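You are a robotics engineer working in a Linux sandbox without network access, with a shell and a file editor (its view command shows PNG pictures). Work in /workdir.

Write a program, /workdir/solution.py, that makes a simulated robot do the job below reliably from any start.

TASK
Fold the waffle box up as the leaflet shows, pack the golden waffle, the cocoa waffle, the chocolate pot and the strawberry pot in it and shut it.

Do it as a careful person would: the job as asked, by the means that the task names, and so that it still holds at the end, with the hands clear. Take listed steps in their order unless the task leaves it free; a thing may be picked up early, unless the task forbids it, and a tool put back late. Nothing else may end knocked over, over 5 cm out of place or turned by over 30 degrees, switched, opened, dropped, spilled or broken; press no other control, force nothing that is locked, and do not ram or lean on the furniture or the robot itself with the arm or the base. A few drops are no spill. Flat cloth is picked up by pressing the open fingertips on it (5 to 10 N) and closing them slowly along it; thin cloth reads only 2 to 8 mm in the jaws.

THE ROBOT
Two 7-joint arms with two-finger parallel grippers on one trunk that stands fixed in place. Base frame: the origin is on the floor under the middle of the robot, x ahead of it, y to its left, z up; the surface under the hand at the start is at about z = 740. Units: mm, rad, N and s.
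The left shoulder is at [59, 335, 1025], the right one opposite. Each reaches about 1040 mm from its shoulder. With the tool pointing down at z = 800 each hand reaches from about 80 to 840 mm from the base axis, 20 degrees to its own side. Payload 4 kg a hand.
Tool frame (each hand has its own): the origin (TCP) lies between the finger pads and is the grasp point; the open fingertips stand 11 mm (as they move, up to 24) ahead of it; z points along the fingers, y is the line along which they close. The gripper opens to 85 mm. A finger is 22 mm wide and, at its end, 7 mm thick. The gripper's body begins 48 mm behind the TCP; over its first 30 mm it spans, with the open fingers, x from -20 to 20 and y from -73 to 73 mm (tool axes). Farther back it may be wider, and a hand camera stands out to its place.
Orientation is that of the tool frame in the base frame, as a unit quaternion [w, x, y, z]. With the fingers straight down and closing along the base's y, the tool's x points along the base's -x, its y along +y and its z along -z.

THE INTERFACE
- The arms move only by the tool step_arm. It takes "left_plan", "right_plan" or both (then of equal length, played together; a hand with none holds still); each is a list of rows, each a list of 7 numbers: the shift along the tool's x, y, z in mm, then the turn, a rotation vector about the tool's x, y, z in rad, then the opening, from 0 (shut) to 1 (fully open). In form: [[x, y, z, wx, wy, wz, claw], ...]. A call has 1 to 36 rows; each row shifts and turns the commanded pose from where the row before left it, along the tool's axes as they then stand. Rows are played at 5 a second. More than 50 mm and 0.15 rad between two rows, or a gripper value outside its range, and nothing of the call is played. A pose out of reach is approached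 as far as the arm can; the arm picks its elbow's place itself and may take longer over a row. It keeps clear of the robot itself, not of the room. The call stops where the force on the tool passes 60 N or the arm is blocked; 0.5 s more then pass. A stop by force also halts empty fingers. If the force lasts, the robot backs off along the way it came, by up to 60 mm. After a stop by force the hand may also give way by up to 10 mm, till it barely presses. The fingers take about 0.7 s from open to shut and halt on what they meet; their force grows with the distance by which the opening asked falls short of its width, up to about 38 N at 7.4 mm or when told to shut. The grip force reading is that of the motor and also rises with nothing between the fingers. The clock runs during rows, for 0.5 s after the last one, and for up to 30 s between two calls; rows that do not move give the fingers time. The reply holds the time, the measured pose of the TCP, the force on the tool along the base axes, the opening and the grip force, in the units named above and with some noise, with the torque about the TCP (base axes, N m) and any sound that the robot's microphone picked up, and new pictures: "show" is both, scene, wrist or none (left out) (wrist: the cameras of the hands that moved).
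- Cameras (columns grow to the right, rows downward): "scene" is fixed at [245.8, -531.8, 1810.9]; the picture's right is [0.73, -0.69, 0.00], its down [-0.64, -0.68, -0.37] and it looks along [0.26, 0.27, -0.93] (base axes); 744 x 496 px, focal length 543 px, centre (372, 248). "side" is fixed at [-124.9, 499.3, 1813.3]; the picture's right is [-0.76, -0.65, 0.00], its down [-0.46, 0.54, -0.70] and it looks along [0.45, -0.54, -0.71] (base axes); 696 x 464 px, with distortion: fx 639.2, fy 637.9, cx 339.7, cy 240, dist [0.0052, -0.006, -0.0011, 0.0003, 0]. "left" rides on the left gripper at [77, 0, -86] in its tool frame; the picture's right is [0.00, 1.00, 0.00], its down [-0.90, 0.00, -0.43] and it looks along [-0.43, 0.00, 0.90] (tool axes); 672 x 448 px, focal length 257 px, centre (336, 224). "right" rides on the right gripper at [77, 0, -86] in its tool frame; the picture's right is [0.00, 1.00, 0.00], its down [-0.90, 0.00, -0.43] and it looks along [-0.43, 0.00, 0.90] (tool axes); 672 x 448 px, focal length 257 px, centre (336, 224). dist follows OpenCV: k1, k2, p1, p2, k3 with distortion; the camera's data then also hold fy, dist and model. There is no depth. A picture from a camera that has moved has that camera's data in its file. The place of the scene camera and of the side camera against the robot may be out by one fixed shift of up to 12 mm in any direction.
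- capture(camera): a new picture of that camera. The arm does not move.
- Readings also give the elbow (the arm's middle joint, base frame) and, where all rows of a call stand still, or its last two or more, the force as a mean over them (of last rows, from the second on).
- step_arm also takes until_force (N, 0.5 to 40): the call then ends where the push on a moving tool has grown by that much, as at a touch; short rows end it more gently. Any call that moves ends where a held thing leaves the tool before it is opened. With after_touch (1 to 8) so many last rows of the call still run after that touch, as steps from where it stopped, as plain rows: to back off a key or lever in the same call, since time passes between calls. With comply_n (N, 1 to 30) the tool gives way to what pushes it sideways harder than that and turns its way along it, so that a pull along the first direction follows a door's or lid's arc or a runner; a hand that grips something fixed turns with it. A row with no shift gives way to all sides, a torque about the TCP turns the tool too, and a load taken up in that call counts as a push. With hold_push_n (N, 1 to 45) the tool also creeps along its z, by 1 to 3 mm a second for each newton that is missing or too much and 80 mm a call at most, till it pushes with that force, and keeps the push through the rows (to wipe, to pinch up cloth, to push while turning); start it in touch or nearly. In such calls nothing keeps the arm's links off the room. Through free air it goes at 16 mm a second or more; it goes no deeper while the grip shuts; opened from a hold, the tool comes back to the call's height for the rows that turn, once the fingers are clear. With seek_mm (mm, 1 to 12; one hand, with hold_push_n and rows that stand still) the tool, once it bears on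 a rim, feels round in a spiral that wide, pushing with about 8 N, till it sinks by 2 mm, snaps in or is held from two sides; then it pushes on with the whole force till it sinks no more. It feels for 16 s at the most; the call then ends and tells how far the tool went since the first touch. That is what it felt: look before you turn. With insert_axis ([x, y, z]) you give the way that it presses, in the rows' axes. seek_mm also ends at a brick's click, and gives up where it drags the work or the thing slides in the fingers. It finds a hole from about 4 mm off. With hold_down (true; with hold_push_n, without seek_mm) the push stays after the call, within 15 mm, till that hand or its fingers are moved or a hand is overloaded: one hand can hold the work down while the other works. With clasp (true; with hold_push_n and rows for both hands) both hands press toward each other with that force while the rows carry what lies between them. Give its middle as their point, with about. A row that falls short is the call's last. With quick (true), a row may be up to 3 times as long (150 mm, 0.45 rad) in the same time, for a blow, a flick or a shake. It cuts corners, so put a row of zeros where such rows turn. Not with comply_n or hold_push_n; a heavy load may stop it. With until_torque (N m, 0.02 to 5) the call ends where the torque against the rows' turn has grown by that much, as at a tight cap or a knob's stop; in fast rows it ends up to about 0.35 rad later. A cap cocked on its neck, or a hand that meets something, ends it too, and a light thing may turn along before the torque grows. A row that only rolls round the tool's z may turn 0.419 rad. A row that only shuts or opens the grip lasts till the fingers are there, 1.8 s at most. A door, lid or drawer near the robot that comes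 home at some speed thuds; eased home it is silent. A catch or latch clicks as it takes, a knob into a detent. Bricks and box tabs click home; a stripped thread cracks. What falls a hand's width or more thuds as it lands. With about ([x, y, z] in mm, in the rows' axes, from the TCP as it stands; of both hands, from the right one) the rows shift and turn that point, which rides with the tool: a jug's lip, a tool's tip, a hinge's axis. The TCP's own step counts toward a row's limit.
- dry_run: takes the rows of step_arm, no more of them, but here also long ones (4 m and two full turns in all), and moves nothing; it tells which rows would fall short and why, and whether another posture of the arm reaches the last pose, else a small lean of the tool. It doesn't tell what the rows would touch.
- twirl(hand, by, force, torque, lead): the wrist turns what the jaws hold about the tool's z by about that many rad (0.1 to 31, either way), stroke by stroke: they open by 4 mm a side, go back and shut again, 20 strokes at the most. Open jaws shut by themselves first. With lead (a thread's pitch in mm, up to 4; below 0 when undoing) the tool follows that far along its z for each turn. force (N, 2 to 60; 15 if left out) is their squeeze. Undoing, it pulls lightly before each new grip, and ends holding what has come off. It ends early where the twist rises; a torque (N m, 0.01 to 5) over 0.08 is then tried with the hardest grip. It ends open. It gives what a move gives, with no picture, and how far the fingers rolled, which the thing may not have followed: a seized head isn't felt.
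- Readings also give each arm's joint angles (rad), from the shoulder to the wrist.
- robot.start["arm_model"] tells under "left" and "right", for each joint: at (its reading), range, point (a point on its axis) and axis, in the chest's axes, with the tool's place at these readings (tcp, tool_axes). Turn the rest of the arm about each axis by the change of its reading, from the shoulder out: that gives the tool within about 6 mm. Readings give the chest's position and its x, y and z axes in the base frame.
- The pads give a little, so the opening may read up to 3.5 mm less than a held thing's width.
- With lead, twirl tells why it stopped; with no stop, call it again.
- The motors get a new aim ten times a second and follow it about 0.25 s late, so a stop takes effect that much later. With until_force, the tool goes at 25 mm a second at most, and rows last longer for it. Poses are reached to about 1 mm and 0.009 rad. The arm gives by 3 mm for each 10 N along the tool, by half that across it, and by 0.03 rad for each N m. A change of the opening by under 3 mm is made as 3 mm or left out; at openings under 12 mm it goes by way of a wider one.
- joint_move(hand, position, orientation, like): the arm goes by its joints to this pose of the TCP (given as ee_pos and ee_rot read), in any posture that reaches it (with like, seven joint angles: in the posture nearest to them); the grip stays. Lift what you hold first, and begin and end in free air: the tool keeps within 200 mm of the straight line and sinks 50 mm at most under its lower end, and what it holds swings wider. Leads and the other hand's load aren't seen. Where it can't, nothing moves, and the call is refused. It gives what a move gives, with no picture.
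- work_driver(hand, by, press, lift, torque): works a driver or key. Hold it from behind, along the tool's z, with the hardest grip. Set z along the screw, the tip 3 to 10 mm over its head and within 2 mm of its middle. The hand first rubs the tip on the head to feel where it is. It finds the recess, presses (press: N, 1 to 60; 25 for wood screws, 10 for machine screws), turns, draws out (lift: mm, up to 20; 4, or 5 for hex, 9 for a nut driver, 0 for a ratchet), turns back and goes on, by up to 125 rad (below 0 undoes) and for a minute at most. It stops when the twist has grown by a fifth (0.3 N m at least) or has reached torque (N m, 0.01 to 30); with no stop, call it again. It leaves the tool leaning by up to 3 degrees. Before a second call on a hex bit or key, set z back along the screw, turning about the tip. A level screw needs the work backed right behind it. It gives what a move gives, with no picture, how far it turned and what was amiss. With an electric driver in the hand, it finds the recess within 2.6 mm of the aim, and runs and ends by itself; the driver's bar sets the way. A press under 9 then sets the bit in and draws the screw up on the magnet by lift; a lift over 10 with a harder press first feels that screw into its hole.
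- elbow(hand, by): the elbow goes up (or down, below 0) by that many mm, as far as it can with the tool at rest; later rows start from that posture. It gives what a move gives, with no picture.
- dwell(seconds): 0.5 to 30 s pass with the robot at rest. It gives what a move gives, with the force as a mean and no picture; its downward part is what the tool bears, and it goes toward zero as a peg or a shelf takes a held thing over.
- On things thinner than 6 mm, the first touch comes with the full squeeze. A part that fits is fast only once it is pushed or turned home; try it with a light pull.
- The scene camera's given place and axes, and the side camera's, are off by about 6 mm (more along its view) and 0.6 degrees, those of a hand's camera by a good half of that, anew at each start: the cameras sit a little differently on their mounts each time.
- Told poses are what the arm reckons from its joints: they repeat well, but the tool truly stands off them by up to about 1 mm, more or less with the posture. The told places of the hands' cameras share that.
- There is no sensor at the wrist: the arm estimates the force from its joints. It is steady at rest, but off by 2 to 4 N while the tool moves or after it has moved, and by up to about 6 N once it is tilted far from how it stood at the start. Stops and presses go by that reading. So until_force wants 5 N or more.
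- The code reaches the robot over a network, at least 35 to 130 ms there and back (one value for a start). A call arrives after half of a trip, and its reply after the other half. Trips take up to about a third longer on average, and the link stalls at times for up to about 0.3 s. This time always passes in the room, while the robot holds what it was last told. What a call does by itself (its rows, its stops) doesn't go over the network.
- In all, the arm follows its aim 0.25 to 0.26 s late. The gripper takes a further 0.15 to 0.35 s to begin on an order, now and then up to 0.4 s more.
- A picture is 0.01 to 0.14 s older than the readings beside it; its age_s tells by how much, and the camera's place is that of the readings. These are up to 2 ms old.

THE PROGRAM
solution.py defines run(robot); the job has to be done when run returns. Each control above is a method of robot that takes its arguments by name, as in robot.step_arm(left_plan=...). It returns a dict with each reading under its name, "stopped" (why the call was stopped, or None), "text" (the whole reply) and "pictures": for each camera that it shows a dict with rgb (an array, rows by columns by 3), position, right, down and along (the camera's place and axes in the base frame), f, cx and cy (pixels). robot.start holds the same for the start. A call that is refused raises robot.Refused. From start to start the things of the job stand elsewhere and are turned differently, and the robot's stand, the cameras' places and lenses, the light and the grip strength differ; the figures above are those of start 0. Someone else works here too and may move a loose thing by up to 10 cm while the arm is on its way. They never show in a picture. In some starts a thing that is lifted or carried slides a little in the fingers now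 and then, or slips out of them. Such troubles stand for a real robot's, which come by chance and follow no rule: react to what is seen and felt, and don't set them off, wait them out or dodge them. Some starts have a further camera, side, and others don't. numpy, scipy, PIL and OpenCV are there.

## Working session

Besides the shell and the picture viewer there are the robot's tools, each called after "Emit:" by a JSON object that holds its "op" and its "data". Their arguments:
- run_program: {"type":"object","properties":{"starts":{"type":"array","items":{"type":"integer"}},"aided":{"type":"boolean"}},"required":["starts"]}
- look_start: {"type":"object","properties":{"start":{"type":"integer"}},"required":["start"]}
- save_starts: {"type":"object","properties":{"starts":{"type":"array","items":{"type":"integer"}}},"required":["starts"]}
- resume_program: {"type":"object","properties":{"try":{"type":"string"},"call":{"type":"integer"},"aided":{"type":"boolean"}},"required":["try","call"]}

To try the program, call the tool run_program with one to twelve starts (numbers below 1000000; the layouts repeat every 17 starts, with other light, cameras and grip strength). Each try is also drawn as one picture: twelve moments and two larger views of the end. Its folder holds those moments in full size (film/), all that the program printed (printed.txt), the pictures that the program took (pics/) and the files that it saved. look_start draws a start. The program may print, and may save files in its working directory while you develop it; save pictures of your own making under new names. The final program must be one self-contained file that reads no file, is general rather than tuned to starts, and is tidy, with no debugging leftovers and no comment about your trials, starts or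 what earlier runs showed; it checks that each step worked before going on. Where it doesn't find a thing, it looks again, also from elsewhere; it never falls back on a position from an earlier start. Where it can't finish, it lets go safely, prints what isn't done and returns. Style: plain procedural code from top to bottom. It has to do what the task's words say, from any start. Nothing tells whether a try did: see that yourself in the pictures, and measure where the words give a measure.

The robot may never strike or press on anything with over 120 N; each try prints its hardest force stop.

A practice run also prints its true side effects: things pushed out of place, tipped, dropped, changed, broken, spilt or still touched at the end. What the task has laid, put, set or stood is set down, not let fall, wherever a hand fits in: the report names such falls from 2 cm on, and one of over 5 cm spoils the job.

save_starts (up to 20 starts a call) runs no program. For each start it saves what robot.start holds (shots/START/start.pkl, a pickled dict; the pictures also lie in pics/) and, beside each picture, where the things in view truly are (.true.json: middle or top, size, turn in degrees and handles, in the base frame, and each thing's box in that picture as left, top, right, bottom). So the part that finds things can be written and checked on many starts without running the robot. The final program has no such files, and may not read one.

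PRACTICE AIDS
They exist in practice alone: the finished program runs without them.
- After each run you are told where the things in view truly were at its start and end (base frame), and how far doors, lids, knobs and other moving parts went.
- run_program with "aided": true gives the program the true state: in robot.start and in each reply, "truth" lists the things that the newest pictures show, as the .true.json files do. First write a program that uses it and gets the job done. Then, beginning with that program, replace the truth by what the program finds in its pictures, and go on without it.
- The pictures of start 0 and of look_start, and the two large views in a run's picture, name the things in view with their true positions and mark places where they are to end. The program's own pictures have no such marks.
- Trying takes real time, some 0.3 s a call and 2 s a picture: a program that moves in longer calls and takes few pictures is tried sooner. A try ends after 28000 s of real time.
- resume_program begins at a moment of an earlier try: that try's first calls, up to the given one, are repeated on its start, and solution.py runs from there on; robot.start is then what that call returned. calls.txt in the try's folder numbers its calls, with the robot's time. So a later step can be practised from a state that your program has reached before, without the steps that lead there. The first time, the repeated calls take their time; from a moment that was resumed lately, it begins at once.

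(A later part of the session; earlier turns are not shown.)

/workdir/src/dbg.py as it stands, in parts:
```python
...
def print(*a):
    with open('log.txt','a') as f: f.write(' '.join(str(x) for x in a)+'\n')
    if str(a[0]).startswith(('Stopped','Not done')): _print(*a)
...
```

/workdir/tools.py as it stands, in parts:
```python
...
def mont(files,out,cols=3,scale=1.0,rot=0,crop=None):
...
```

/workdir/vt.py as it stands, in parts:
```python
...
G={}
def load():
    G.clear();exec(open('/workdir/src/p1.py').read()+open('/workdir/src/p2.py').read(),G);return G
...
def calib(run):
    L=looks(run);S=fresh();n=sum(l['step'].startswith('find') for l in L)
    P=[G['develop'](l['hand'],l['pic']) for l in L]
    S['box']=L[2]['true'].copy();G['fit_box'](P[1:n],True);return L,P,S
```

View /workdir/v/a.png

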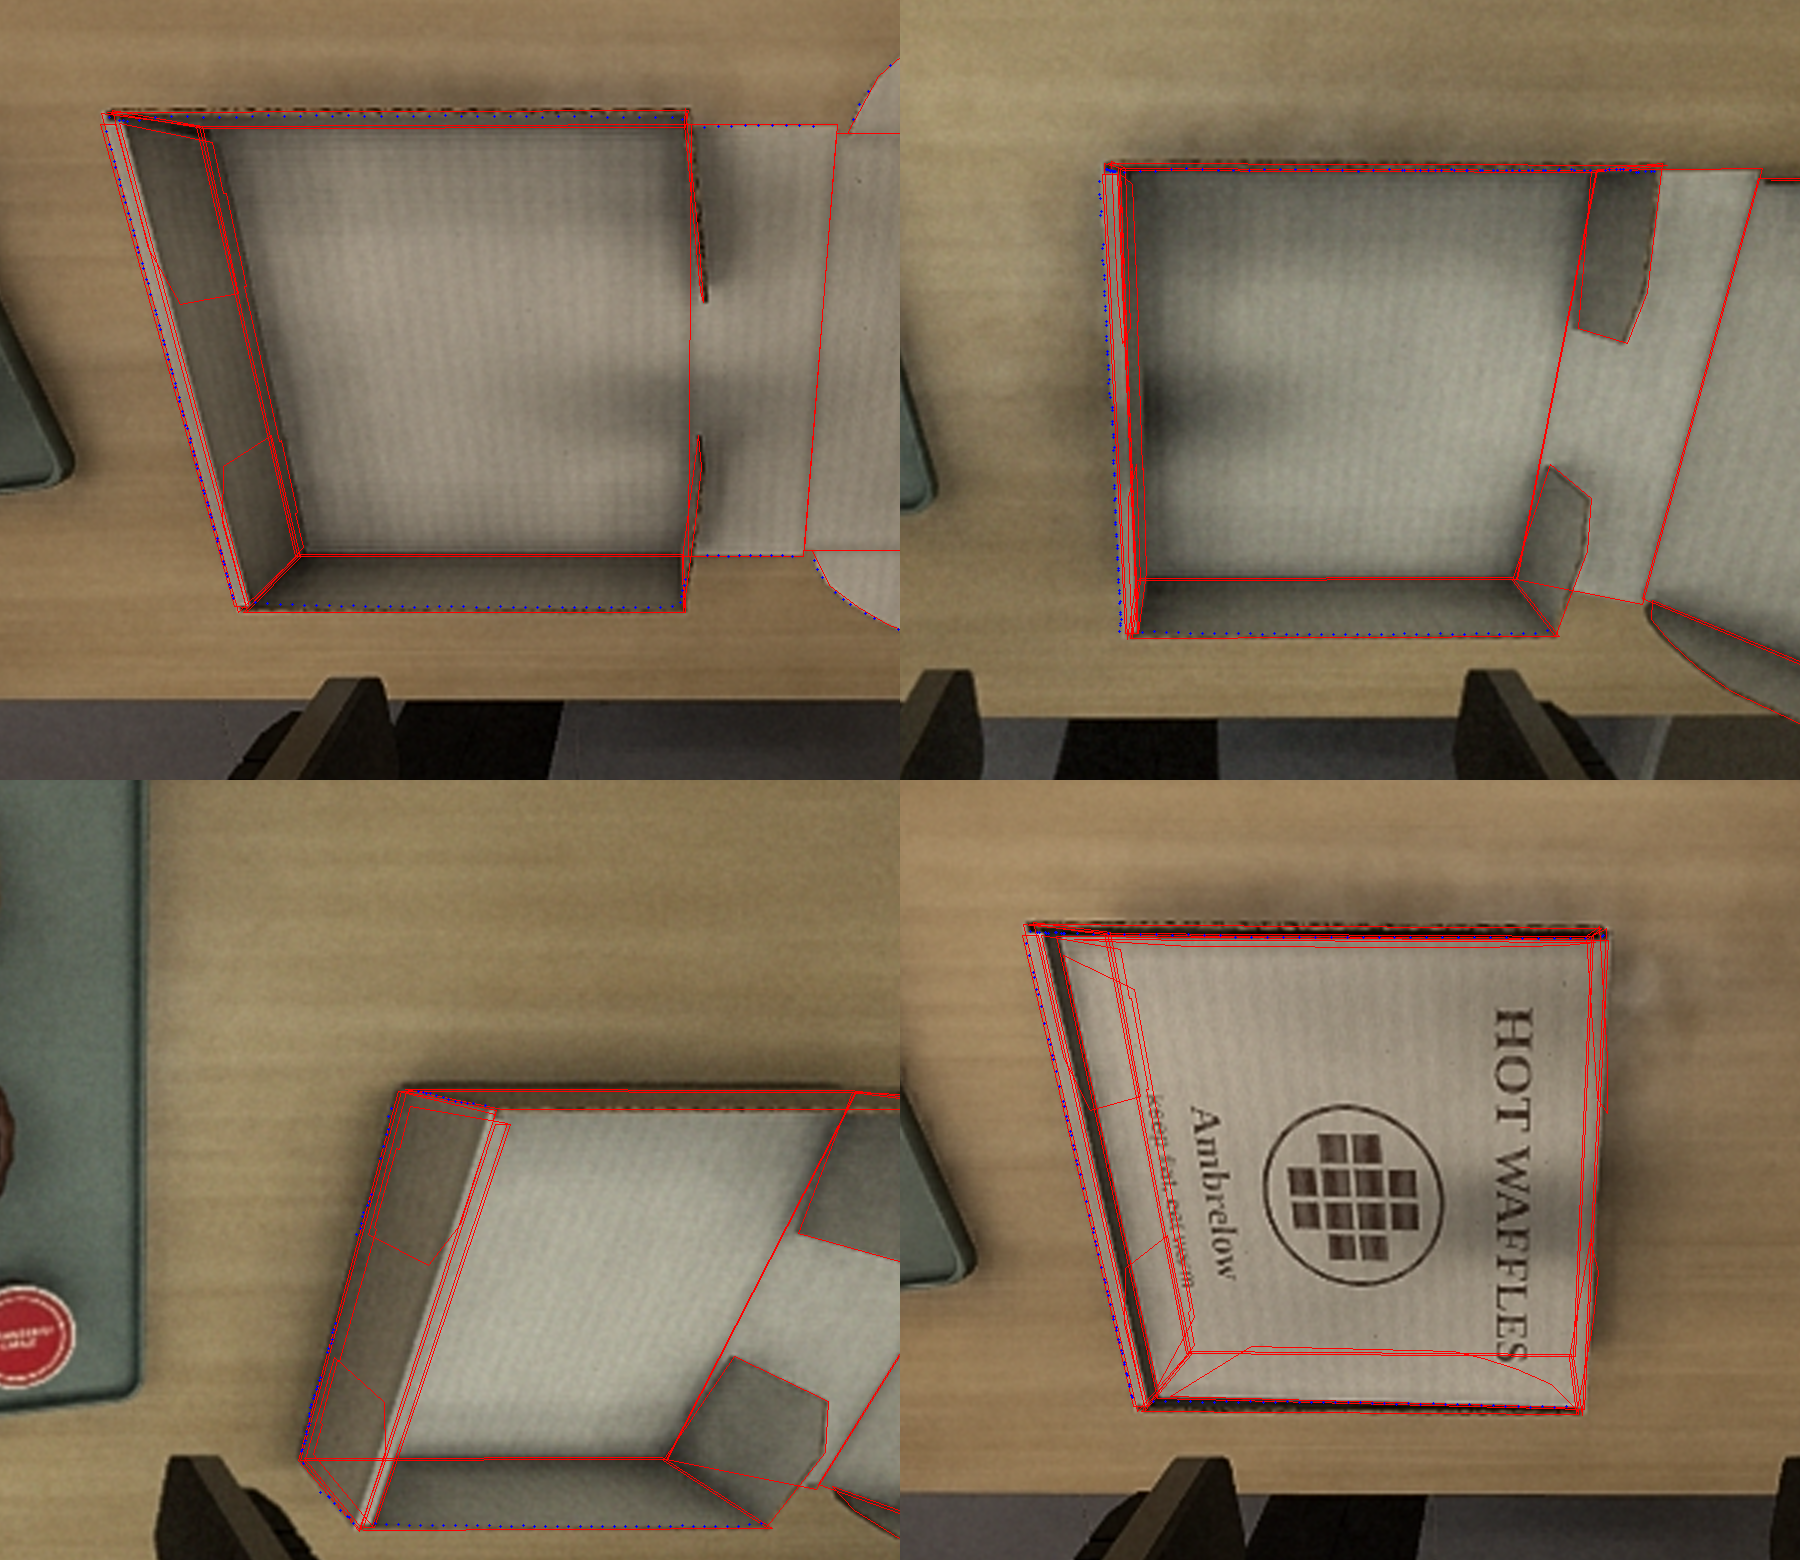

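```bash
cd /workdir; cat > t4.py <<'E'
from vt import *
load();ims=[]
for run in ('056','057_start21'):
    L,P,S=calib(run)
    pk=[(l,p) for l,p in zip(L,P) if l['step'].startswith('pack')]
    for k in (1,2,8,11,12):
        l,p=pk[k];ims.append(Image.fromarray(p['rgb']).crop((160,0,520,330)))
    l,p=pk[1]
    for n in ('golden waffle','cocoa waffle','chocolate pot','strawberry pot','order tray'):
        c=np.array(l['T'][n]['centre'],float);c[2]=l['T'][n]['foot_top_z'][1] if n!='order tray' else 744
        if n=='order tray': c[1]+=70
        px=G['project'](p,c+G['grid']((-15,16),(-15,16),2,0))
        print(run,n,[np.percentile(G['sample'](p[k],px),(10,50,90)) for k in ('light','blue','green')])
mont(ims,'v/a.png',5)
E
python3 t4.py
```

```text
056 golden waffle [array([-0.75, -0.44, -0.21]), array([-0.93, -0.55, -0.43]), array([-0.3 , -0.23, -0.18])]
056 cocoa waffle [array([-1.79, -1.22, -0.95]), array([-0.39, -0.09,  0.03]), array([-0.35, -0.19, -0.11])]
056 chocolate pot [array([-1.11, -0.81, -0.31]), array([-0.25, -0.03,  0.09]), array([-0.27, -0.15, -0.02])]
056 strawberry pot [array([-1.23, -0.94, -0.25]), array([-0.86, -0.67, -0.21]), array([-1.29, -0.98, -0.43])]
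056 order tray [array([-0.52, -0.4 , -0.31]), array([0.41, 0.42, 0.43]), array([0.21, 0.22, 0.23])]
057_start21 golden waffle [array([-0.93, -0.49, -0.25]), array([-1.09, -0.58, -0.45]), array([-0.34, -0.23, -0.18])]
057_start21 cocoa waffle [array([-2.  , -1.23, -0.96]), array([-0.53, -0.12,  0.02]), array([-0.44, -0.2 , -0.11])]
057_start21 chocolate pot [array([-0.97, -0.67, -0.26]), array([-0.13,  0.04,  0.14]), array([-0.2 , -0.07, -0.02])]
057_start21 strawberry pot [array([-1.16, -0.89, -0.27]), array([-0.88, -0.68, -0.3 ]), array([-1.29, -1.01, -0.54])]
057_start21 order tray [array([-0.59, -0.48, -0.38]), array([0.43, 0.44, 0.45]), array([0.23, 0.24, 0.25])]
```

View /workdir/v/a.png

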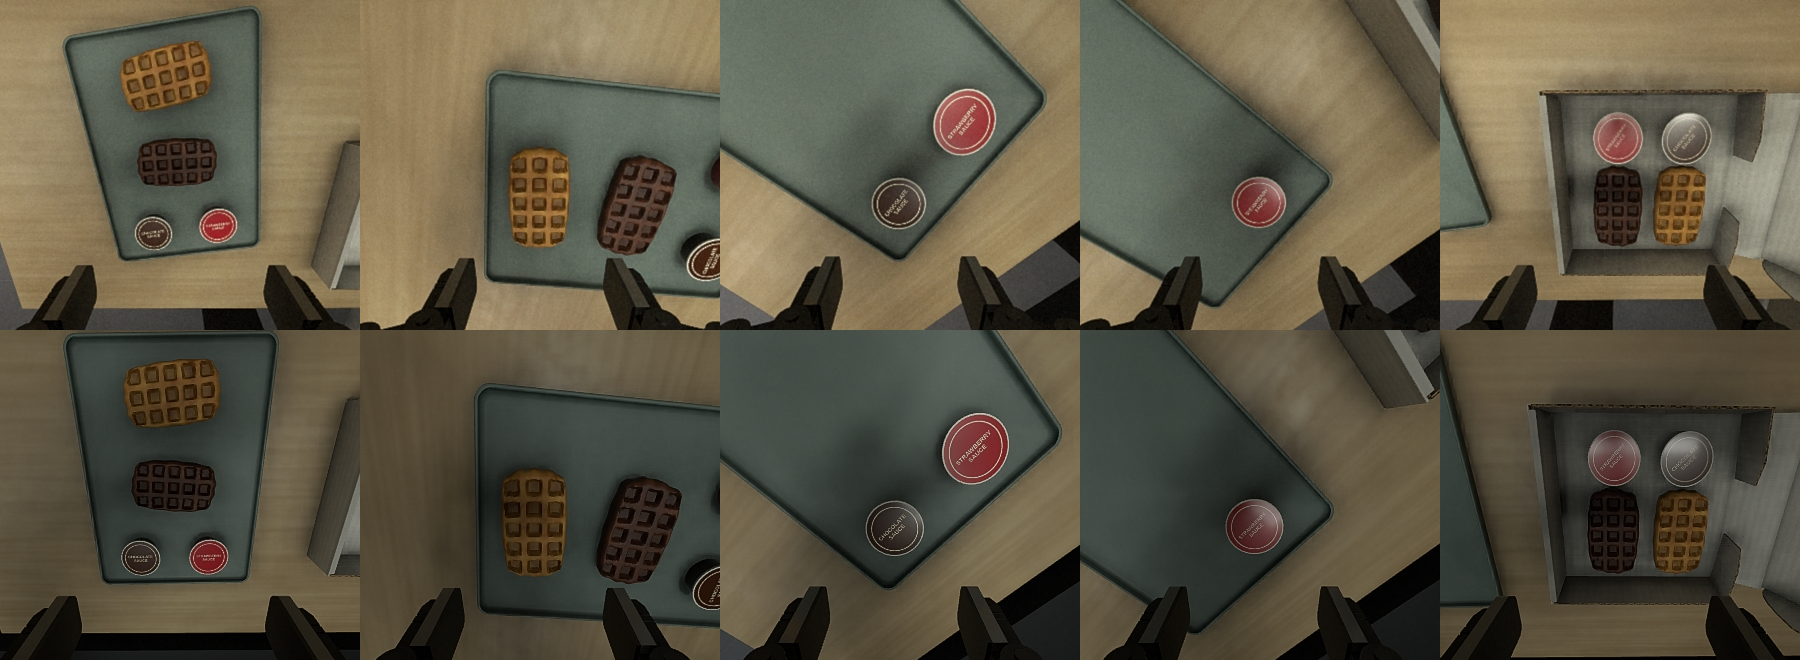

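```bash
cd /workdir && ls && cat b
```

```text
__pycache__
b
dev
frames.pkl
kin.py
last
lg
mk
pics
runs
shots
sm
solution.py
src
start0
t1.py
t2.py
t3.py
t4.py
tools.py
v
vt.py
#!/usr/bin/env python3
"""./b [t|v|f] [-r TRY STEP] [-o 'dict'] [-x extra.py]"""
import sys,pickle,base64,glob,os,py_compile
os.chdir('/workdir');a=sys.argv[1:]
fs={'t':['p1','p2t','p3','dbg'],'v':['p1','p2','p3','dbg'],'f':['p1','p2','p3']}[a[0]]
s=''.join(open(f'src/{f}.py').read() for f in fs)
if '-x' in a: s+=open(a[a.index('-x')+1]).read()
if '-o' in a: s+='\nOPT='+a[a.index('-o')+1]+'\n'
if '-r' in a:
    i=a.index('-r');d=glob.glob(f'runs/{a[i+1]}*')[0];f=open(d+'/state.pkl','rb')
    while True:
        st=pickle.load(f)
        if str(st['tag'])==a[i+2]: break
    print(d,'resume at call',st['D']['n'])
    s=s.replace('RESUME=None','RESUME='+repr(base64.b64encode(pickle.dumps(st)).decode()))
open('solution.py','w').write(s);py_compile.compile('solution.py',doraise=True)
```

```bash
cd /workdir && cat src/p1.py
```

```text
"""Fold a waffle box from its flat blank, pack two waffles and two pots in it and shut it.

Lengths are in mm and angles in degrees. The box frame has its origin on the table under the
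middle of the box's floor; v points to the front wall and u to the side away from the robot.
Directions along the table are compass angles in that frame (0 is +u, 90 is +v).
A pose of a hand is (TCP position, tool axes, gap between the pads).
"""
import re

import cv2
import numpy as np
from scipy.optimize import least_squares
from scipy.spatial.transform import Rotation

HANDS = ('left', 'right')
SIDE = {'left': 1, 'right': -1}
X, Y, Z = np.eye(3)
DOWN = np.diag([-1.0, 1.0, -1.0])
TABLE = 740.0
CARD = 1.4
OPEN = 85.0
FLOOR_U, FLOOR_V = 88.4, 92.0
LID_U, LID_LENGTH, WALL = 85.3, 177.0, 54.0

S = {}  # what the program knows: readings, aims of the hands, place and shape of the box


class Trouble(Exception):
    """A move or a step did not go as it should."""


# ---------------------------------------------------------------- geometry

def vec(*values):
    return np.array(values, float)


def cos_sin(angle):
    return np.cos(np.radians(angle)), np.sin(np.radians(angle))


def compass(angle):
    return vec(*cos_sin(angle), 0)


def turn(axis, angle):
    return Rotation.from_rotvec(axis / np.linalg.norm(axis) * np.radians(angle)).as_matrix()


def box_axes():
    return turn(Z, S['box'][2])


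def to_world(points, box=None):
    x, y, yaw = S['box'] if box is None else box
    return np.asarray(points, float) @ turn(Z, yaw).T + vec(x, y, TABLE)


def to_box(points):
    return (np.asarray(points, float) - to_world((0, 0, 0))) @ box_axes()


def attitude(yaw, lean=0, toward=90):
    """Tool axes: fingers down and turned by yaw, then the wrist leans toward a compass angle."""
    return box_axes() @ turn(np.cross(Z, compass(toward)), lean) @ turn(Z, yaw) @ DOWN


def tip_depth(gap):
    """How far the fingertips stand ahead of the TCP."""
    return np.sqrt(57.5 ** 2 - (gap / 2 - 5.7) ** 2) - 32.8


def tips_at(point, axes, gap=0.0, x=0.0, y=0.0):
    """The pose that puts the spot (x, y) of the fingers' end on a point of the box frame."""
    return to_world(point) - axes @ vec(x, y, tip_depth(gap)), axes, gap


def raised(pose, by):
    return pose[0] + by * Z, pose[1], pose[2]


def with_gap(pose, gap):
    return pose[0], pose[1], gap


def ramp(pose_of, keys, rows):
    """Poses for values that run through the keys, with so many rows from each key to the next."""
    return [pose_of(*(vec(*a) + (vec(*b) - vec(*a)) * k / n))
            for a, b, n in zip(keys, keys[1:], rows) for k in range(1, n + 1)]


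# ---------------------------------------------------------------- the arms

def measured(hand):
    reply = S['reply']
    w, x, y, z = reply[hand + '_ee_rot']
    return vec(*reply[hand + '_ee_pos']), Rotation.from_quat([x, y, z, w]).as_matrix()


def jaw_width(hand):
    return S['reply'][hand + '_gripper_width']


def forward(hand, joints):
    """TCP, tool axes, and a point on and the direction of each joint's axis."""
    model = S['model'][hand]
    axes, shift, points, directions = np.eye(3), vec(*S['reply']['chest position']), [], []
    for axis, point, angle in zip(vec(*model['axis']), vec(*model['point']), joints - vec(*model['at'])):
        points.append(axes @ point + shift)
        directions.append(axes @ axis)
        step = Rotation.from_rotvec(axis * angle).as_matrix()
        shift, axes = axes @ (point - step @ point) + shift, axes @ step
    return axes @ model['tcp'] + shift, axes @ vec(*model['tool_axes']).T, vec(*points), vec(*directions)


def shoulder_to_wrist(hand, pose):
    return pose[0] - 310 * pose[1][:, 2] - vec(59, 335 * SIDE[hand], 1025)


def tilt_and_yaw(hand, pose):
    """Split the tool's axes into a tilt and a yaw that lies in the range of the last joint."""
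    axes = pose[1]
    normal = np.cross(-Z, axes[:, 2])
    size = np.linalg.norm(normal)
    tilt = normal / size * np.arctan2(size, -axes[2, 2]) if size > 1e-9 else np.zeros(3)
    level = Rotation.from_rotvec(-tilt).as_matrix() @ axes
    arm = shoulder_to_wrist(hand, pose)
    lowest = np.degrees(np.arctan2(arm[1], arm[0])) - 10 * SIDE[hand]
    return tilt, (np.degrees(np.arctan2(-level[1, 0], -level[0, 0])) - lowest) % 360 + lowest


def posture(hand, pose):
    """Joint angles for a pose, with the elbow up."""
    arm, side = shoulder_to_wrist(hand, pose), SIDE[hand]
    bearing = np.degrees(np.arctan2(arm[1], arm[0]))
    joints = np.radians([-side * bearing - 14, 35, -20, 90, 0, 60,
                         side * (180 - tilt_and_yaw(hand, pose)[1] + bearing)])
    for _ in range(60):
        place, axes, points, directions = forward(hand, joints)
        miss = np.r_[pose[0] - place, 300 * Rotation.from_matrix(pose[1] @ axes.T).as_rotvec()]
        if np.linalg.norm(miss) < 0.5:
            break
        jacobian = np.c_[np.cross(directions, place - points), 300 * directions].T
        jacobian[:, 2] = 0
        step = jacobian.T @ np.linalg.solve(jacobian @ jacobian.T + 200 * np.eye(6), miss)
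        joints = joints + step * min(1, 0.3 / np.abs(step).max())
    return joints


def pressing(hand, pose, force):
    """The aim at which the springy arm, stopped at this pose, pushes with a force (box frame)."""
    place, _, points, directions = forward(hand, posture(hand, pose))
    jacobian = np.cross(directions, place - points)
    along = pose[1][:, 2]
    give = 0.16 * np.eye(3) + 0.14 * np.outer(along, along)
    give += jacobian.T @ np.diag([1e-6] * 4 + [1.67e-6] * 3) @ jacobian
    return pose[0] + give @ box_axes() @ vec(*force), pose[1], pose[2]


def route(hand, poses, step=40):
    """One pose a row, from the hand's present aim through the given poses."""
    rows, last = [], S['aim'][hand]
    for pose in poses:
        (tilt0, yaw0), (tilt1, yaw1) = tilt_and_yaw(hand, last), tilt_and_yaw(hand, pose)
        angle = np.linalg.norm(tilt1 - tilt0) + np.radians(abs(yaw1 - yaw0))
        count = max(1, int(np.ceil(max(np.linalg.norm(pose[0] - last[0]) / step, angle / 0.14) - 1e-6)))
        for part in np.arange(1, count + 1) / count:
            tilt = Rotation.from_rotvec(tilt0 + (tilt1 - tilt0) * part).as_matrix()
            rows.append((last[0] + (pose[0] - last[0]) * part,
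                         tilt @ turn(Z, yaw0 + (yaw1 - yaw0) * part) @ DOWN, pose[2]))
        last = pose
    return rows


def take(reply):
    S['reply'] = reply
    S['clicks'] += sum(line.count('click') for line in reply['text'].split('\n') if line.startswith('heard'))
    return reply


def play(hand, rows, **options):
    """Play the rows; gives the last reply. Goes on where card merely slid out from the fingers."""
    while True:
        part, rows = rows[:36], rows[36:]
        plan, last = [], S['aim'][hand]
        for pose in part:
            twist = Rotation.from_matrix(last[1].T @ pose[1]).as_rotvec()
            plan.append([float(x) for x in (*(last[1].T @ (pose[0] - last[0])), *twist, pose[2] / OPEN)])
            last = pose
        reply = take(S['robot'].step_arm(**{hand + '_plan': plan}, **options))
        S['aim'][hand] = last
        stopped = reply['stopped']
        if stopped:
            played = re.search(r'row (\d+)', stopped)
            row = min(int(played[1]), len(part)) - 1 if played else 0
            S['aim'][hand] = part[row]
            for each in HANDS:
                S['aim'][each] = (*measured(each), S['aim'][each][2])
            if 'left the tool' in stopped and not S['carrying']:
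                rows = route(hand, part[row:] + rows)
            elif 'until_force' in options:
                return reply
            else:
                raise Trouble(stopped)
        elif 'out of reach' in reply['text']:
            S['aim'][hand] = (*measured(hand), last[2])
            raise Trouble('a pose is out of reach for the %s hand' % hand)
        if not rows:
            return reply


def move(hand, *poses, step=40, **options):
    return play(hand, route(hand, poses, step), **options)


def wait(seconds):
    take(S['robot'].dwell(seconds=seconds))


def swing_to(hand, pose):
    """Go to a pose by the joints, ending with the elbow up."""
    x, y, z, w = (float(q) for q in Rotation.from_matrix(pose[1]).as_quat())
    take(S['robot'].joint_move(hand=hand, position=[float(p) for p in pose[0]], orientation=[w, x, y, z],
                               like=[float(q) for q in posture(hand, pose)]))
    S['aim'][hand] = (pose[0], pose[1], S['aim'][hand][2])


def travel(hand, pose, height=130):
    """Go to a pose without the fingertips passing under the given height on the way."""
    path = []
    for end in (S['aim'][hand], pose):
        short = height - (end[0][2] + tip_depth(end[2]) * end[1][2, 2] - TABLE)
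        if short > 1:
            path.append(raised(end, short))
    move(hand, *path, pose)


def park(hand, height=130):
    travel(hand, tips_at((0, 270 if hand == 'left' else -330, 250), attitude(180), OPEN), height)


def hold_down(hand, u, v, lean, toward, force=34, sideways=(0, 0)):
    """Pin the card to the table with the shut fingertips."""
    axes = attitude(180, lean, toward)
    spot = tips_at((u, v, CARD + 7 * abs(axes[2, 1]) + 11 * abs(axes[2, 0])), axes)
    travel(hand, raised(spot, 20))
    move(hand, raised(spot, 4), spot)
    S['hold'] = (hand, spot, force)
    brace(*sideways)


def brace(along_u=0, along_v=0):
    """Press with the holding hand, leaning a little against the other hand's next push."""
    hand, spot, force = S['hold']
    aim = pressing(hand, spot, (along_u, along_v, -force))
    move(hand, aim, aim, step=5)


def release():
    if S['hold']:
        hand, spot, _ = S['hold']
        S['hold'] = None
        move(hand, spot, raised(spot, 10), raised(spot, 110))
```

```bash
cd /workdir && cat src/p2.py; cat src/p2t.py
```

```text
# ---------------------------------------------------------------- the shape of the box

def both_ways(half):
    return half + [(-u, v) for u, v in half[::-1]]


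def cut_pattern():
    """Each panel with its parent, the compass angle and distance of its hinge, and its flat outline."""
    panels = {
        'floor': (None, 0, 0, both_ways([(88.4, -92), (88.4, 92)])),
        'front wall': ('floor', 90, 92, both_ways([(88.4, 92), (88.4, 146.1)])),
        'wall top': ('front wall', 90, 146.1, both_ways([(85.3, 146.1), (85.3, 151)])),
        'inner wall': ('wall top', 90, 151, both_ways([(85.5, 151), (83, 202.6), (66, 202.6), (66, 204.5),
                                                       (32, 204.5), (32, 202.6)])),
        'back wall': ('floor', -90, 92, both_ways([(88.4, -92), (88.4, -146)])),
        'lid': ('back wall', -90, 146, both_ways([(85.3, -146), (85.3, -323)])),
        'flap': ('lid', -90, 323, both_ways([(80, -323), (69, -368.6)]))}
    for side, sign in (('far', 1), ('near', -1)):
        def mirrored(points, end=1):
            return [(sign * u, end * v) for u, v in points]
        out = 90 - 90 * sign
        ear = [(90, 90), (140, 90), (140, 130), (130, 149), (90, 149)]
        wing = [(85.3, -150), (103.5, -159.5), (115.7, -174.3), (125.6, -190.4), (131.2, -205), (131.2, -299.6), (85.3, -317.7)]
        panels[side + ' side'] = ('floor', out, 88.4, mirrored([(88.4, -90), (141.5, -90), (141.5, 90), (88.4, 90)]))
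        panels[side + ' front ear'] = (side + ' side', 90, 90, mirrored(ear))
        panels[side + ' back ear'] = (side + ' side', -90, 90, mirrored(ear, -1))
        panels[side + ' wing'] = ('lid', out, 85.3, mirrored(wing))
    return panels


PANELS = cut_pattern()


def faces(shape, eye):
    """Corners (box frame) of the face that each panel shows to the eye, for the given fold angles."""
    frames, corners = {None: (np.eye(3), CARD / 2 * Z)}, {}
    for name, (parent, out, distance, outline) in PANELS.items():
        axes, shift = frames[parent]
        fold, hinge = turn(np.cross(compass(out), Z), shape.get(name, 0)), distance * compass(out)
        axes, shift = axes @ fold, axes @ (hinge - fold @ hinge) + shift
        frames[name] = axes, shift
        middle = vec(*outline) @ axes[:, :2].T + shift
        corners[name] = middle + CARD / 2 * np.sign((eye - middle[0]) @ axes[:, 2]) * axes[:, 2]
    return corners


def is_firm(name):
    """Whether a panel's place is sure: it lies flat on the table or the latched front holds it."""
    if S['shape'].get('wall top') and name in ('front wall', 'wall top', 'far side', 'near side'):
        return True
    return name is None or (not S['shape'].get(name) and is_firm(PANELS[name][0]) and not S['shape'].get(PANELS[name][0]))


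# ---------------------------------------------------------------- pictures

def camera(picture, mounts=None):
    """Place and axes of a hand's camera, corrected for how it truly sits on its mount."""
    mount = (mounts or S['mounts'])[picture['hand']]
    axes = picture['axes']
    return picture['position'] + axes @ mount[:3], axes @ Rotation.from_rotvec(mount[3:], degrees=True).as_matrix()


def project(picture, points, mounts=None):
    place, axes = camera(picture, mounts)
    seen = (points - place) @ axes
    return picture['f'] * seen[..., :2] / np.maximum(seen[..., 2:], 20) + (picture['cx'], picture['cy'])


def sample(image, pixels, outside=0):
    pixels = pixels.astype(np.float32)
    return cv2.remap(image, pixels[..., 0], pixels[..., 1], cv2.INTER_LINEAR, borderValue=(outside,) * 4)


def grid(x_range, y_range, cell, z):
    """World points of a level map; its rows run along x and its columns along y."""
    x, y = np.meshgrid(np.arange(*x_range, cell), np.arange(*y_range, cell), indexing='ij')
    return np.stack([x, y, np.full(x.shape, z)], -1)


def develop(hand, shot):
    """Add to a picture its brightness and tints, each relative to the wood of the table."""
    picture = dict(shot, hand=hand, axes=np.c_[shot['right'], shot['down'], shot['along']])
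    red, green, blue = np.log(cv2.GaussianBlur(shot['rgb'].astype(np.float32), (0, 0), 0.8) + 3).transpose(2, 0, 1)
    tones = np.dstack([green, blue - red, green - red])
    upper = cv2.blur(tones, (7, 7))[:270:3, ::3].reshape(-1, 3)
    lit = upper[upper[:, 0] > np.percentile(upper[:, 0], 90) - 0.8]
    wood = S['wood'].get(hand, np.percentile(lit[:, 1], 20))
    for width in (0.12, 0.08):
        alike = lit[np.abs(lit[:, 1] - wood) < width]
        wood = np.median(alike[:, 1]) if len(alike) > 200 else wood
    S['wood'].setdefault(hand, wood)
    tones -= np.median(alike if len(alike) > 200 else lit, 0)
    picture['light'], picture['blue'], picture['green'] = (np.ascontiguousarray(t) for t in tones.transpose(2, 0, 1))
    dark = cv2.morphologyEx((picture['light'] < -1.15).astype(np.uint8), cv2.MORPH_OPEN, np.ones((5, 5)))
    picture['clear'] = 1 - cv2.dilate(dark, np.ones((7, 7))).astype(np.float32)
    picture['card'] = np.clip((picture['blue'] - 0.08) / 0.16, 0, 1)
    return picture


def look(hand):
    return develop(hand, S['robot'].capture(camera=hand)['pictures'][hand])


def within_reach(hand, pose):
    """The pose, shifted along the table if need be to where the arm is neither stretched nor cramped."""
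    arm = shoulder_to_wrist(hand, pose)
    level = np.linalg.norm(arm[:2])
    wanted = np.sqrt(max(np.clip(np.linalg.norm(arm), 290, 690) ** 2 - arm[2] ** 2, 1))
    return pose[0] + vec(*arm[:2], 0) * (wanted / level - 1), pose[1], pose[2]


def look_from(hand, u, v, height, yaw=180, clearance=130):
    """A picture with the hand's camera over (u, v); it sees farthest toward the compass angle yaw."""
    axes = attitude(yaw)
    pose = within_reach(hand, (to_world((u, v, height)) - axes @ vec(77, 0, -86), axes, OPEN))
    travel(hand, pose, clearance, settle=3)
    return look(hand)


# ---------------------------------------------------------------- finding the box

def silhouette(picture, shape):
    mask = np.zeros(picture['card'].shape, np.uint8)
    for corners in faces(shape, to_box(camera(picture)[0])).values():
        cv2.fillPoly(mask, [np.round(16 * project(picture, to_world(corners))).astype(np.int32)], 1, shift=4)
    return mask


def match_outline(picture, span):
    """Points of the box's outline, its normals in the picture, and where card meets wood along them."""
    mask = silhouette(picture, S['shape']).astype(np.float32)
    points, tangents = [], []
    for name, corners in faces(S['shape'], to_box(camera(picture)[0])).items():
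        for a, b in zip(corners, np.roll(corners, -1, 0)) if is_firm(name) else ():
            length = np.linalg.norm(b - a)
            for along in np.arange(5, length - 4, 5):
                points.append(a + (b - a) * along / length)
                tangents.append((b - a) / length)
    points = vec(*points)
    pixels = project(picture, to_world(points))
    tangent = project(picture, to_world(points + tangents)) - pixels
    tangent /= np.linalg.norm(tangent, axis=1, keepdims=True) + 1e-9
    normal = tangent[:, ::-1] * (1, -1)
    beside = sample(mask, pixels[:, None] + vec(-5, -2, 2, 5)[:, None] * normal[:, None])
    step = beside[:, :2].mean(1) - beside[:, 2:].mean(1)
    normal *= np.sign(step)[:, None]
    offsets = np.arange(-span - 3, span + 3.1, 0.5)
    rays = pixels[:, None] + offsets[:, None] * normal[:, None]
    blue = sum(sample(picture['blue'], rays + k * tangent[:, None]) for k in (-1.5, 0, 1.5)) / 3
    clear = sample(picture['clear'], rays)
    inner, outer = (blue[:, :-12] + blue[:, 2:-10]) / 2, (blue[:, 12:] + blue[:, 10:-2]) / 2
    usable = (clear[:, :-12] > 0.9) & (clear[:, 12:] > 0.9) & (np.abs(outer) < 0.17) & (inner - outer > 0.14)
    drop = blue[:, 3:-9] + blue[:, 4:-8] + blue[:, 5:-7] - blue[:, 7:-5] - blue[:, 8:-4] - blue[:, 9:-3]
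    best = np.argmax(np.where(usable, drop, -9), 1)
    rows = np.arange(len(best))
    shown = (np.abs(step) > 0.8) & (sample(picture['clear'], pixels[:, None])[:, 0] > 0.9)
    good = shown & usable[rows, best]
    near = best[:, None] + np.arange(13)
    level = (blue[rows[:, None], near] - outer[rows, best, None]) / np.maximum((inner - outer)[rows, best, None], 0.1)
    where = offsets[best] - 0.25 + 0.5 * np.clip(level, -0.2, 1.2).sum(1)
    return points[good], normal[good], (pixels + where[:, None] * normal)[good], shown.sum()


def fit_box(pictures, calibrate=False):
    """Fit the box's place to its outline, and on request the camera mounts too. Tells if it fits."""
    hands = sorted({picture['hand'] for picture in pictures}) if calibrate else []
    spread = np.tile([4, 4, 4, 0.4, 0.4, 0.4], len(hands))

    def unpack(values):
        return values[:3], {**S['mounts'], **{hand: values[3 + 6 * k:9 + 6 * k] for k, hand in enumerate(hands)}}

    def misses(values):
        box, mounts = unpack(values)
        edges = [((project(picture, to_world(points, box), mounts) - found) * normals).sum(1)
                 for picture, (points, normals, found, _) in zip(pictures, matches)]
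        return np.concatenate([*edges, values[3:] / spread, (box - S['box']) * 0.01])
    for span in (12, 6, 3):
        matches = [match_outline(picture, span) for picture in pictures]
        if sum(len(match[0]) for match in matches) < 20:
            return False
        fit = least_squares(misses, np.concatenate([S['box'], *[S['mounts'][hand] for hand in hands]]),
                            loss='soft_l1', f_scale=0.5)
        S['box'], S['mounts'] = unpack(fit.x)
    count = sum(len(match[0]) for match in matches)
    S['fit'] = (count, sum(match[3] for match in matches), np.sum(np.abs(fit.fun[:count]) < 1), np.median(np.abs(fit.fun[:count])))
    return np.sum(np.abs(fit.fun[:count]) < 1) > 0.5 * sum(match[3] for match in matches)


def search_box(pictures, distance, angle):
    """Find the box's place roughly, within a distance and an angle of where it is thought to be."""
    cell, (x, y, yaw) = 4, S['box']
    half = distance + 420
    points = grid((x - half, x + half + 1), (y - half, y + half + 1), cell, TABLE)
    votes = sum(sample((2 * picture['card'] - 1) * picture['clear'], project(picture, points)) for picture in pictures)
    votes = np.clip(votes, -1, 1)
    eye, best = to_box(camera(pictures[0])[0]), None
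    shadows = [eye + (corners - eye) * (eye[2] / (eye[2] - corners[:, 2:])) for corners in faces(S['shape'], eye).values()]
    for trial in np.arange(yaw - angle, yaw + angle + 1, 2):
        mask = np.zeros((211, 211), np.uint8)
        for shadow in shadows:
            cv2.fillPoly(mask, [np.round(to_world(shadow, (0, 0, trial))[:, 1::-1] / cell + 105).astype(np.int32)], 1)
        band = np.ones((11, 11))
        pattern = (mask - 0.7 * cv2.erode(mask, band)) - (cv2.dilate(mask, band) - mask)
        _, score, _, (column, row) = cv2.minMaxLoc(cv2.matchTemplate(votes, pattern.astype(np.float32), cv2.TM_CCORR))
        if best is None or score > best[0]:
            best = score, vec(x - distance + cell * row, y - distance + cell * column, trial)
    S['box'] = best[1]


def panel_angle(name, pictures, angles=range(0, 111, 3)):
    """The fold angle at which a panel's silhouette fits the pictures best."""
    misfit = [sum(((1 - 2 * picture['card']) * picture['clear'])[silhouette(picture, {**S['shape'], name: angle}) > 0].sum()
                  for picture in pictures) for angle in angles]
    return angles[int(np.argmin(misfit))]


# ---- truth stand-ins
FOOD={'golden waffle':{'width':53},'cocoa waffle':{'width':55},'chocolate pot':{'width':48},'strawberry pot':{'width':48}}
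PLACES={'golden waffle':(-26.5,-34),'cocoa waffle':(-26.5,30),'chocolate pot':(49.5,-34),'strawberry pot':(49.5,30)}
def look(hand):
    r=S['robot'].capture(camera=hand)
    return dict(r['pictures'][hand],hand=hand,tool=measured(hand),gap=jaw_width(hand),truth=r.get('truth'))
def look_from(hand,u,v,z,yaw=180):
    pose=tips_at((u,v,z),attitude(yaw),OPEN);travel(hand,pose,min(z,130));move(hand,pose);return look(hand)
def look_past(hand,spot):
    v=spot[1]
    if hand=='right': v=-90 if v>-150 else -300
    else: v=max(v,130)
    return [look_from(hand,-10,v,200)]
def fit_box(pictures):
    b=true_box(sum([p['truth'] for p in pictures],[]))
    if b is not None: S['box']=b+D['err']
def locate_box():
    fit_box([look_from('right',-10,-80,230)])
def panel_angle(name,pictures):
    a=D['T']['waffle box '+TRUE[name]]['now'];S['shape'][name]=a;return a
def find_blank():
    for hand,y in (('left',260),('right',-220)):
        swing_to(hand,(vec(430,y,1040),turn(Z,180)@DOWN,OPEN))
    P=[look('left'),look('right')];fit_box(P)
    for u,v,z,yaw in ((0,-80,240,250),(0,-80,280,180),(0,-80,240,110)):
        P.append(look_from('right',u,v,z,yaw))
    park('right')
    P.append(look_from('left',0,100,230,110));P.append(look_from('left',0,120,260))
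    fit_box(P)
    t=D['T']['order tray'];c=np.array([(a*100,b*135,0) for a in (-1,1) for b in (-1,1)])@turn(Z,t['yaw']).T+t['centre']
    S['tray edge']=c[:,1].min();S['tray']=t['centre']
def find_food(name):
    pose=(vec(S['tray'][0]-20,S['tray'][1],TABLE+230),turn(Z,180)@DOWN,OPEN);travel('left',pose);move('left',pose);look('left')
    t=D['T'][name];return dict(place=vec(*t['centre']),foot=t['foot_top_z'][0],yaw=(t['yaw']+180)%180)
```

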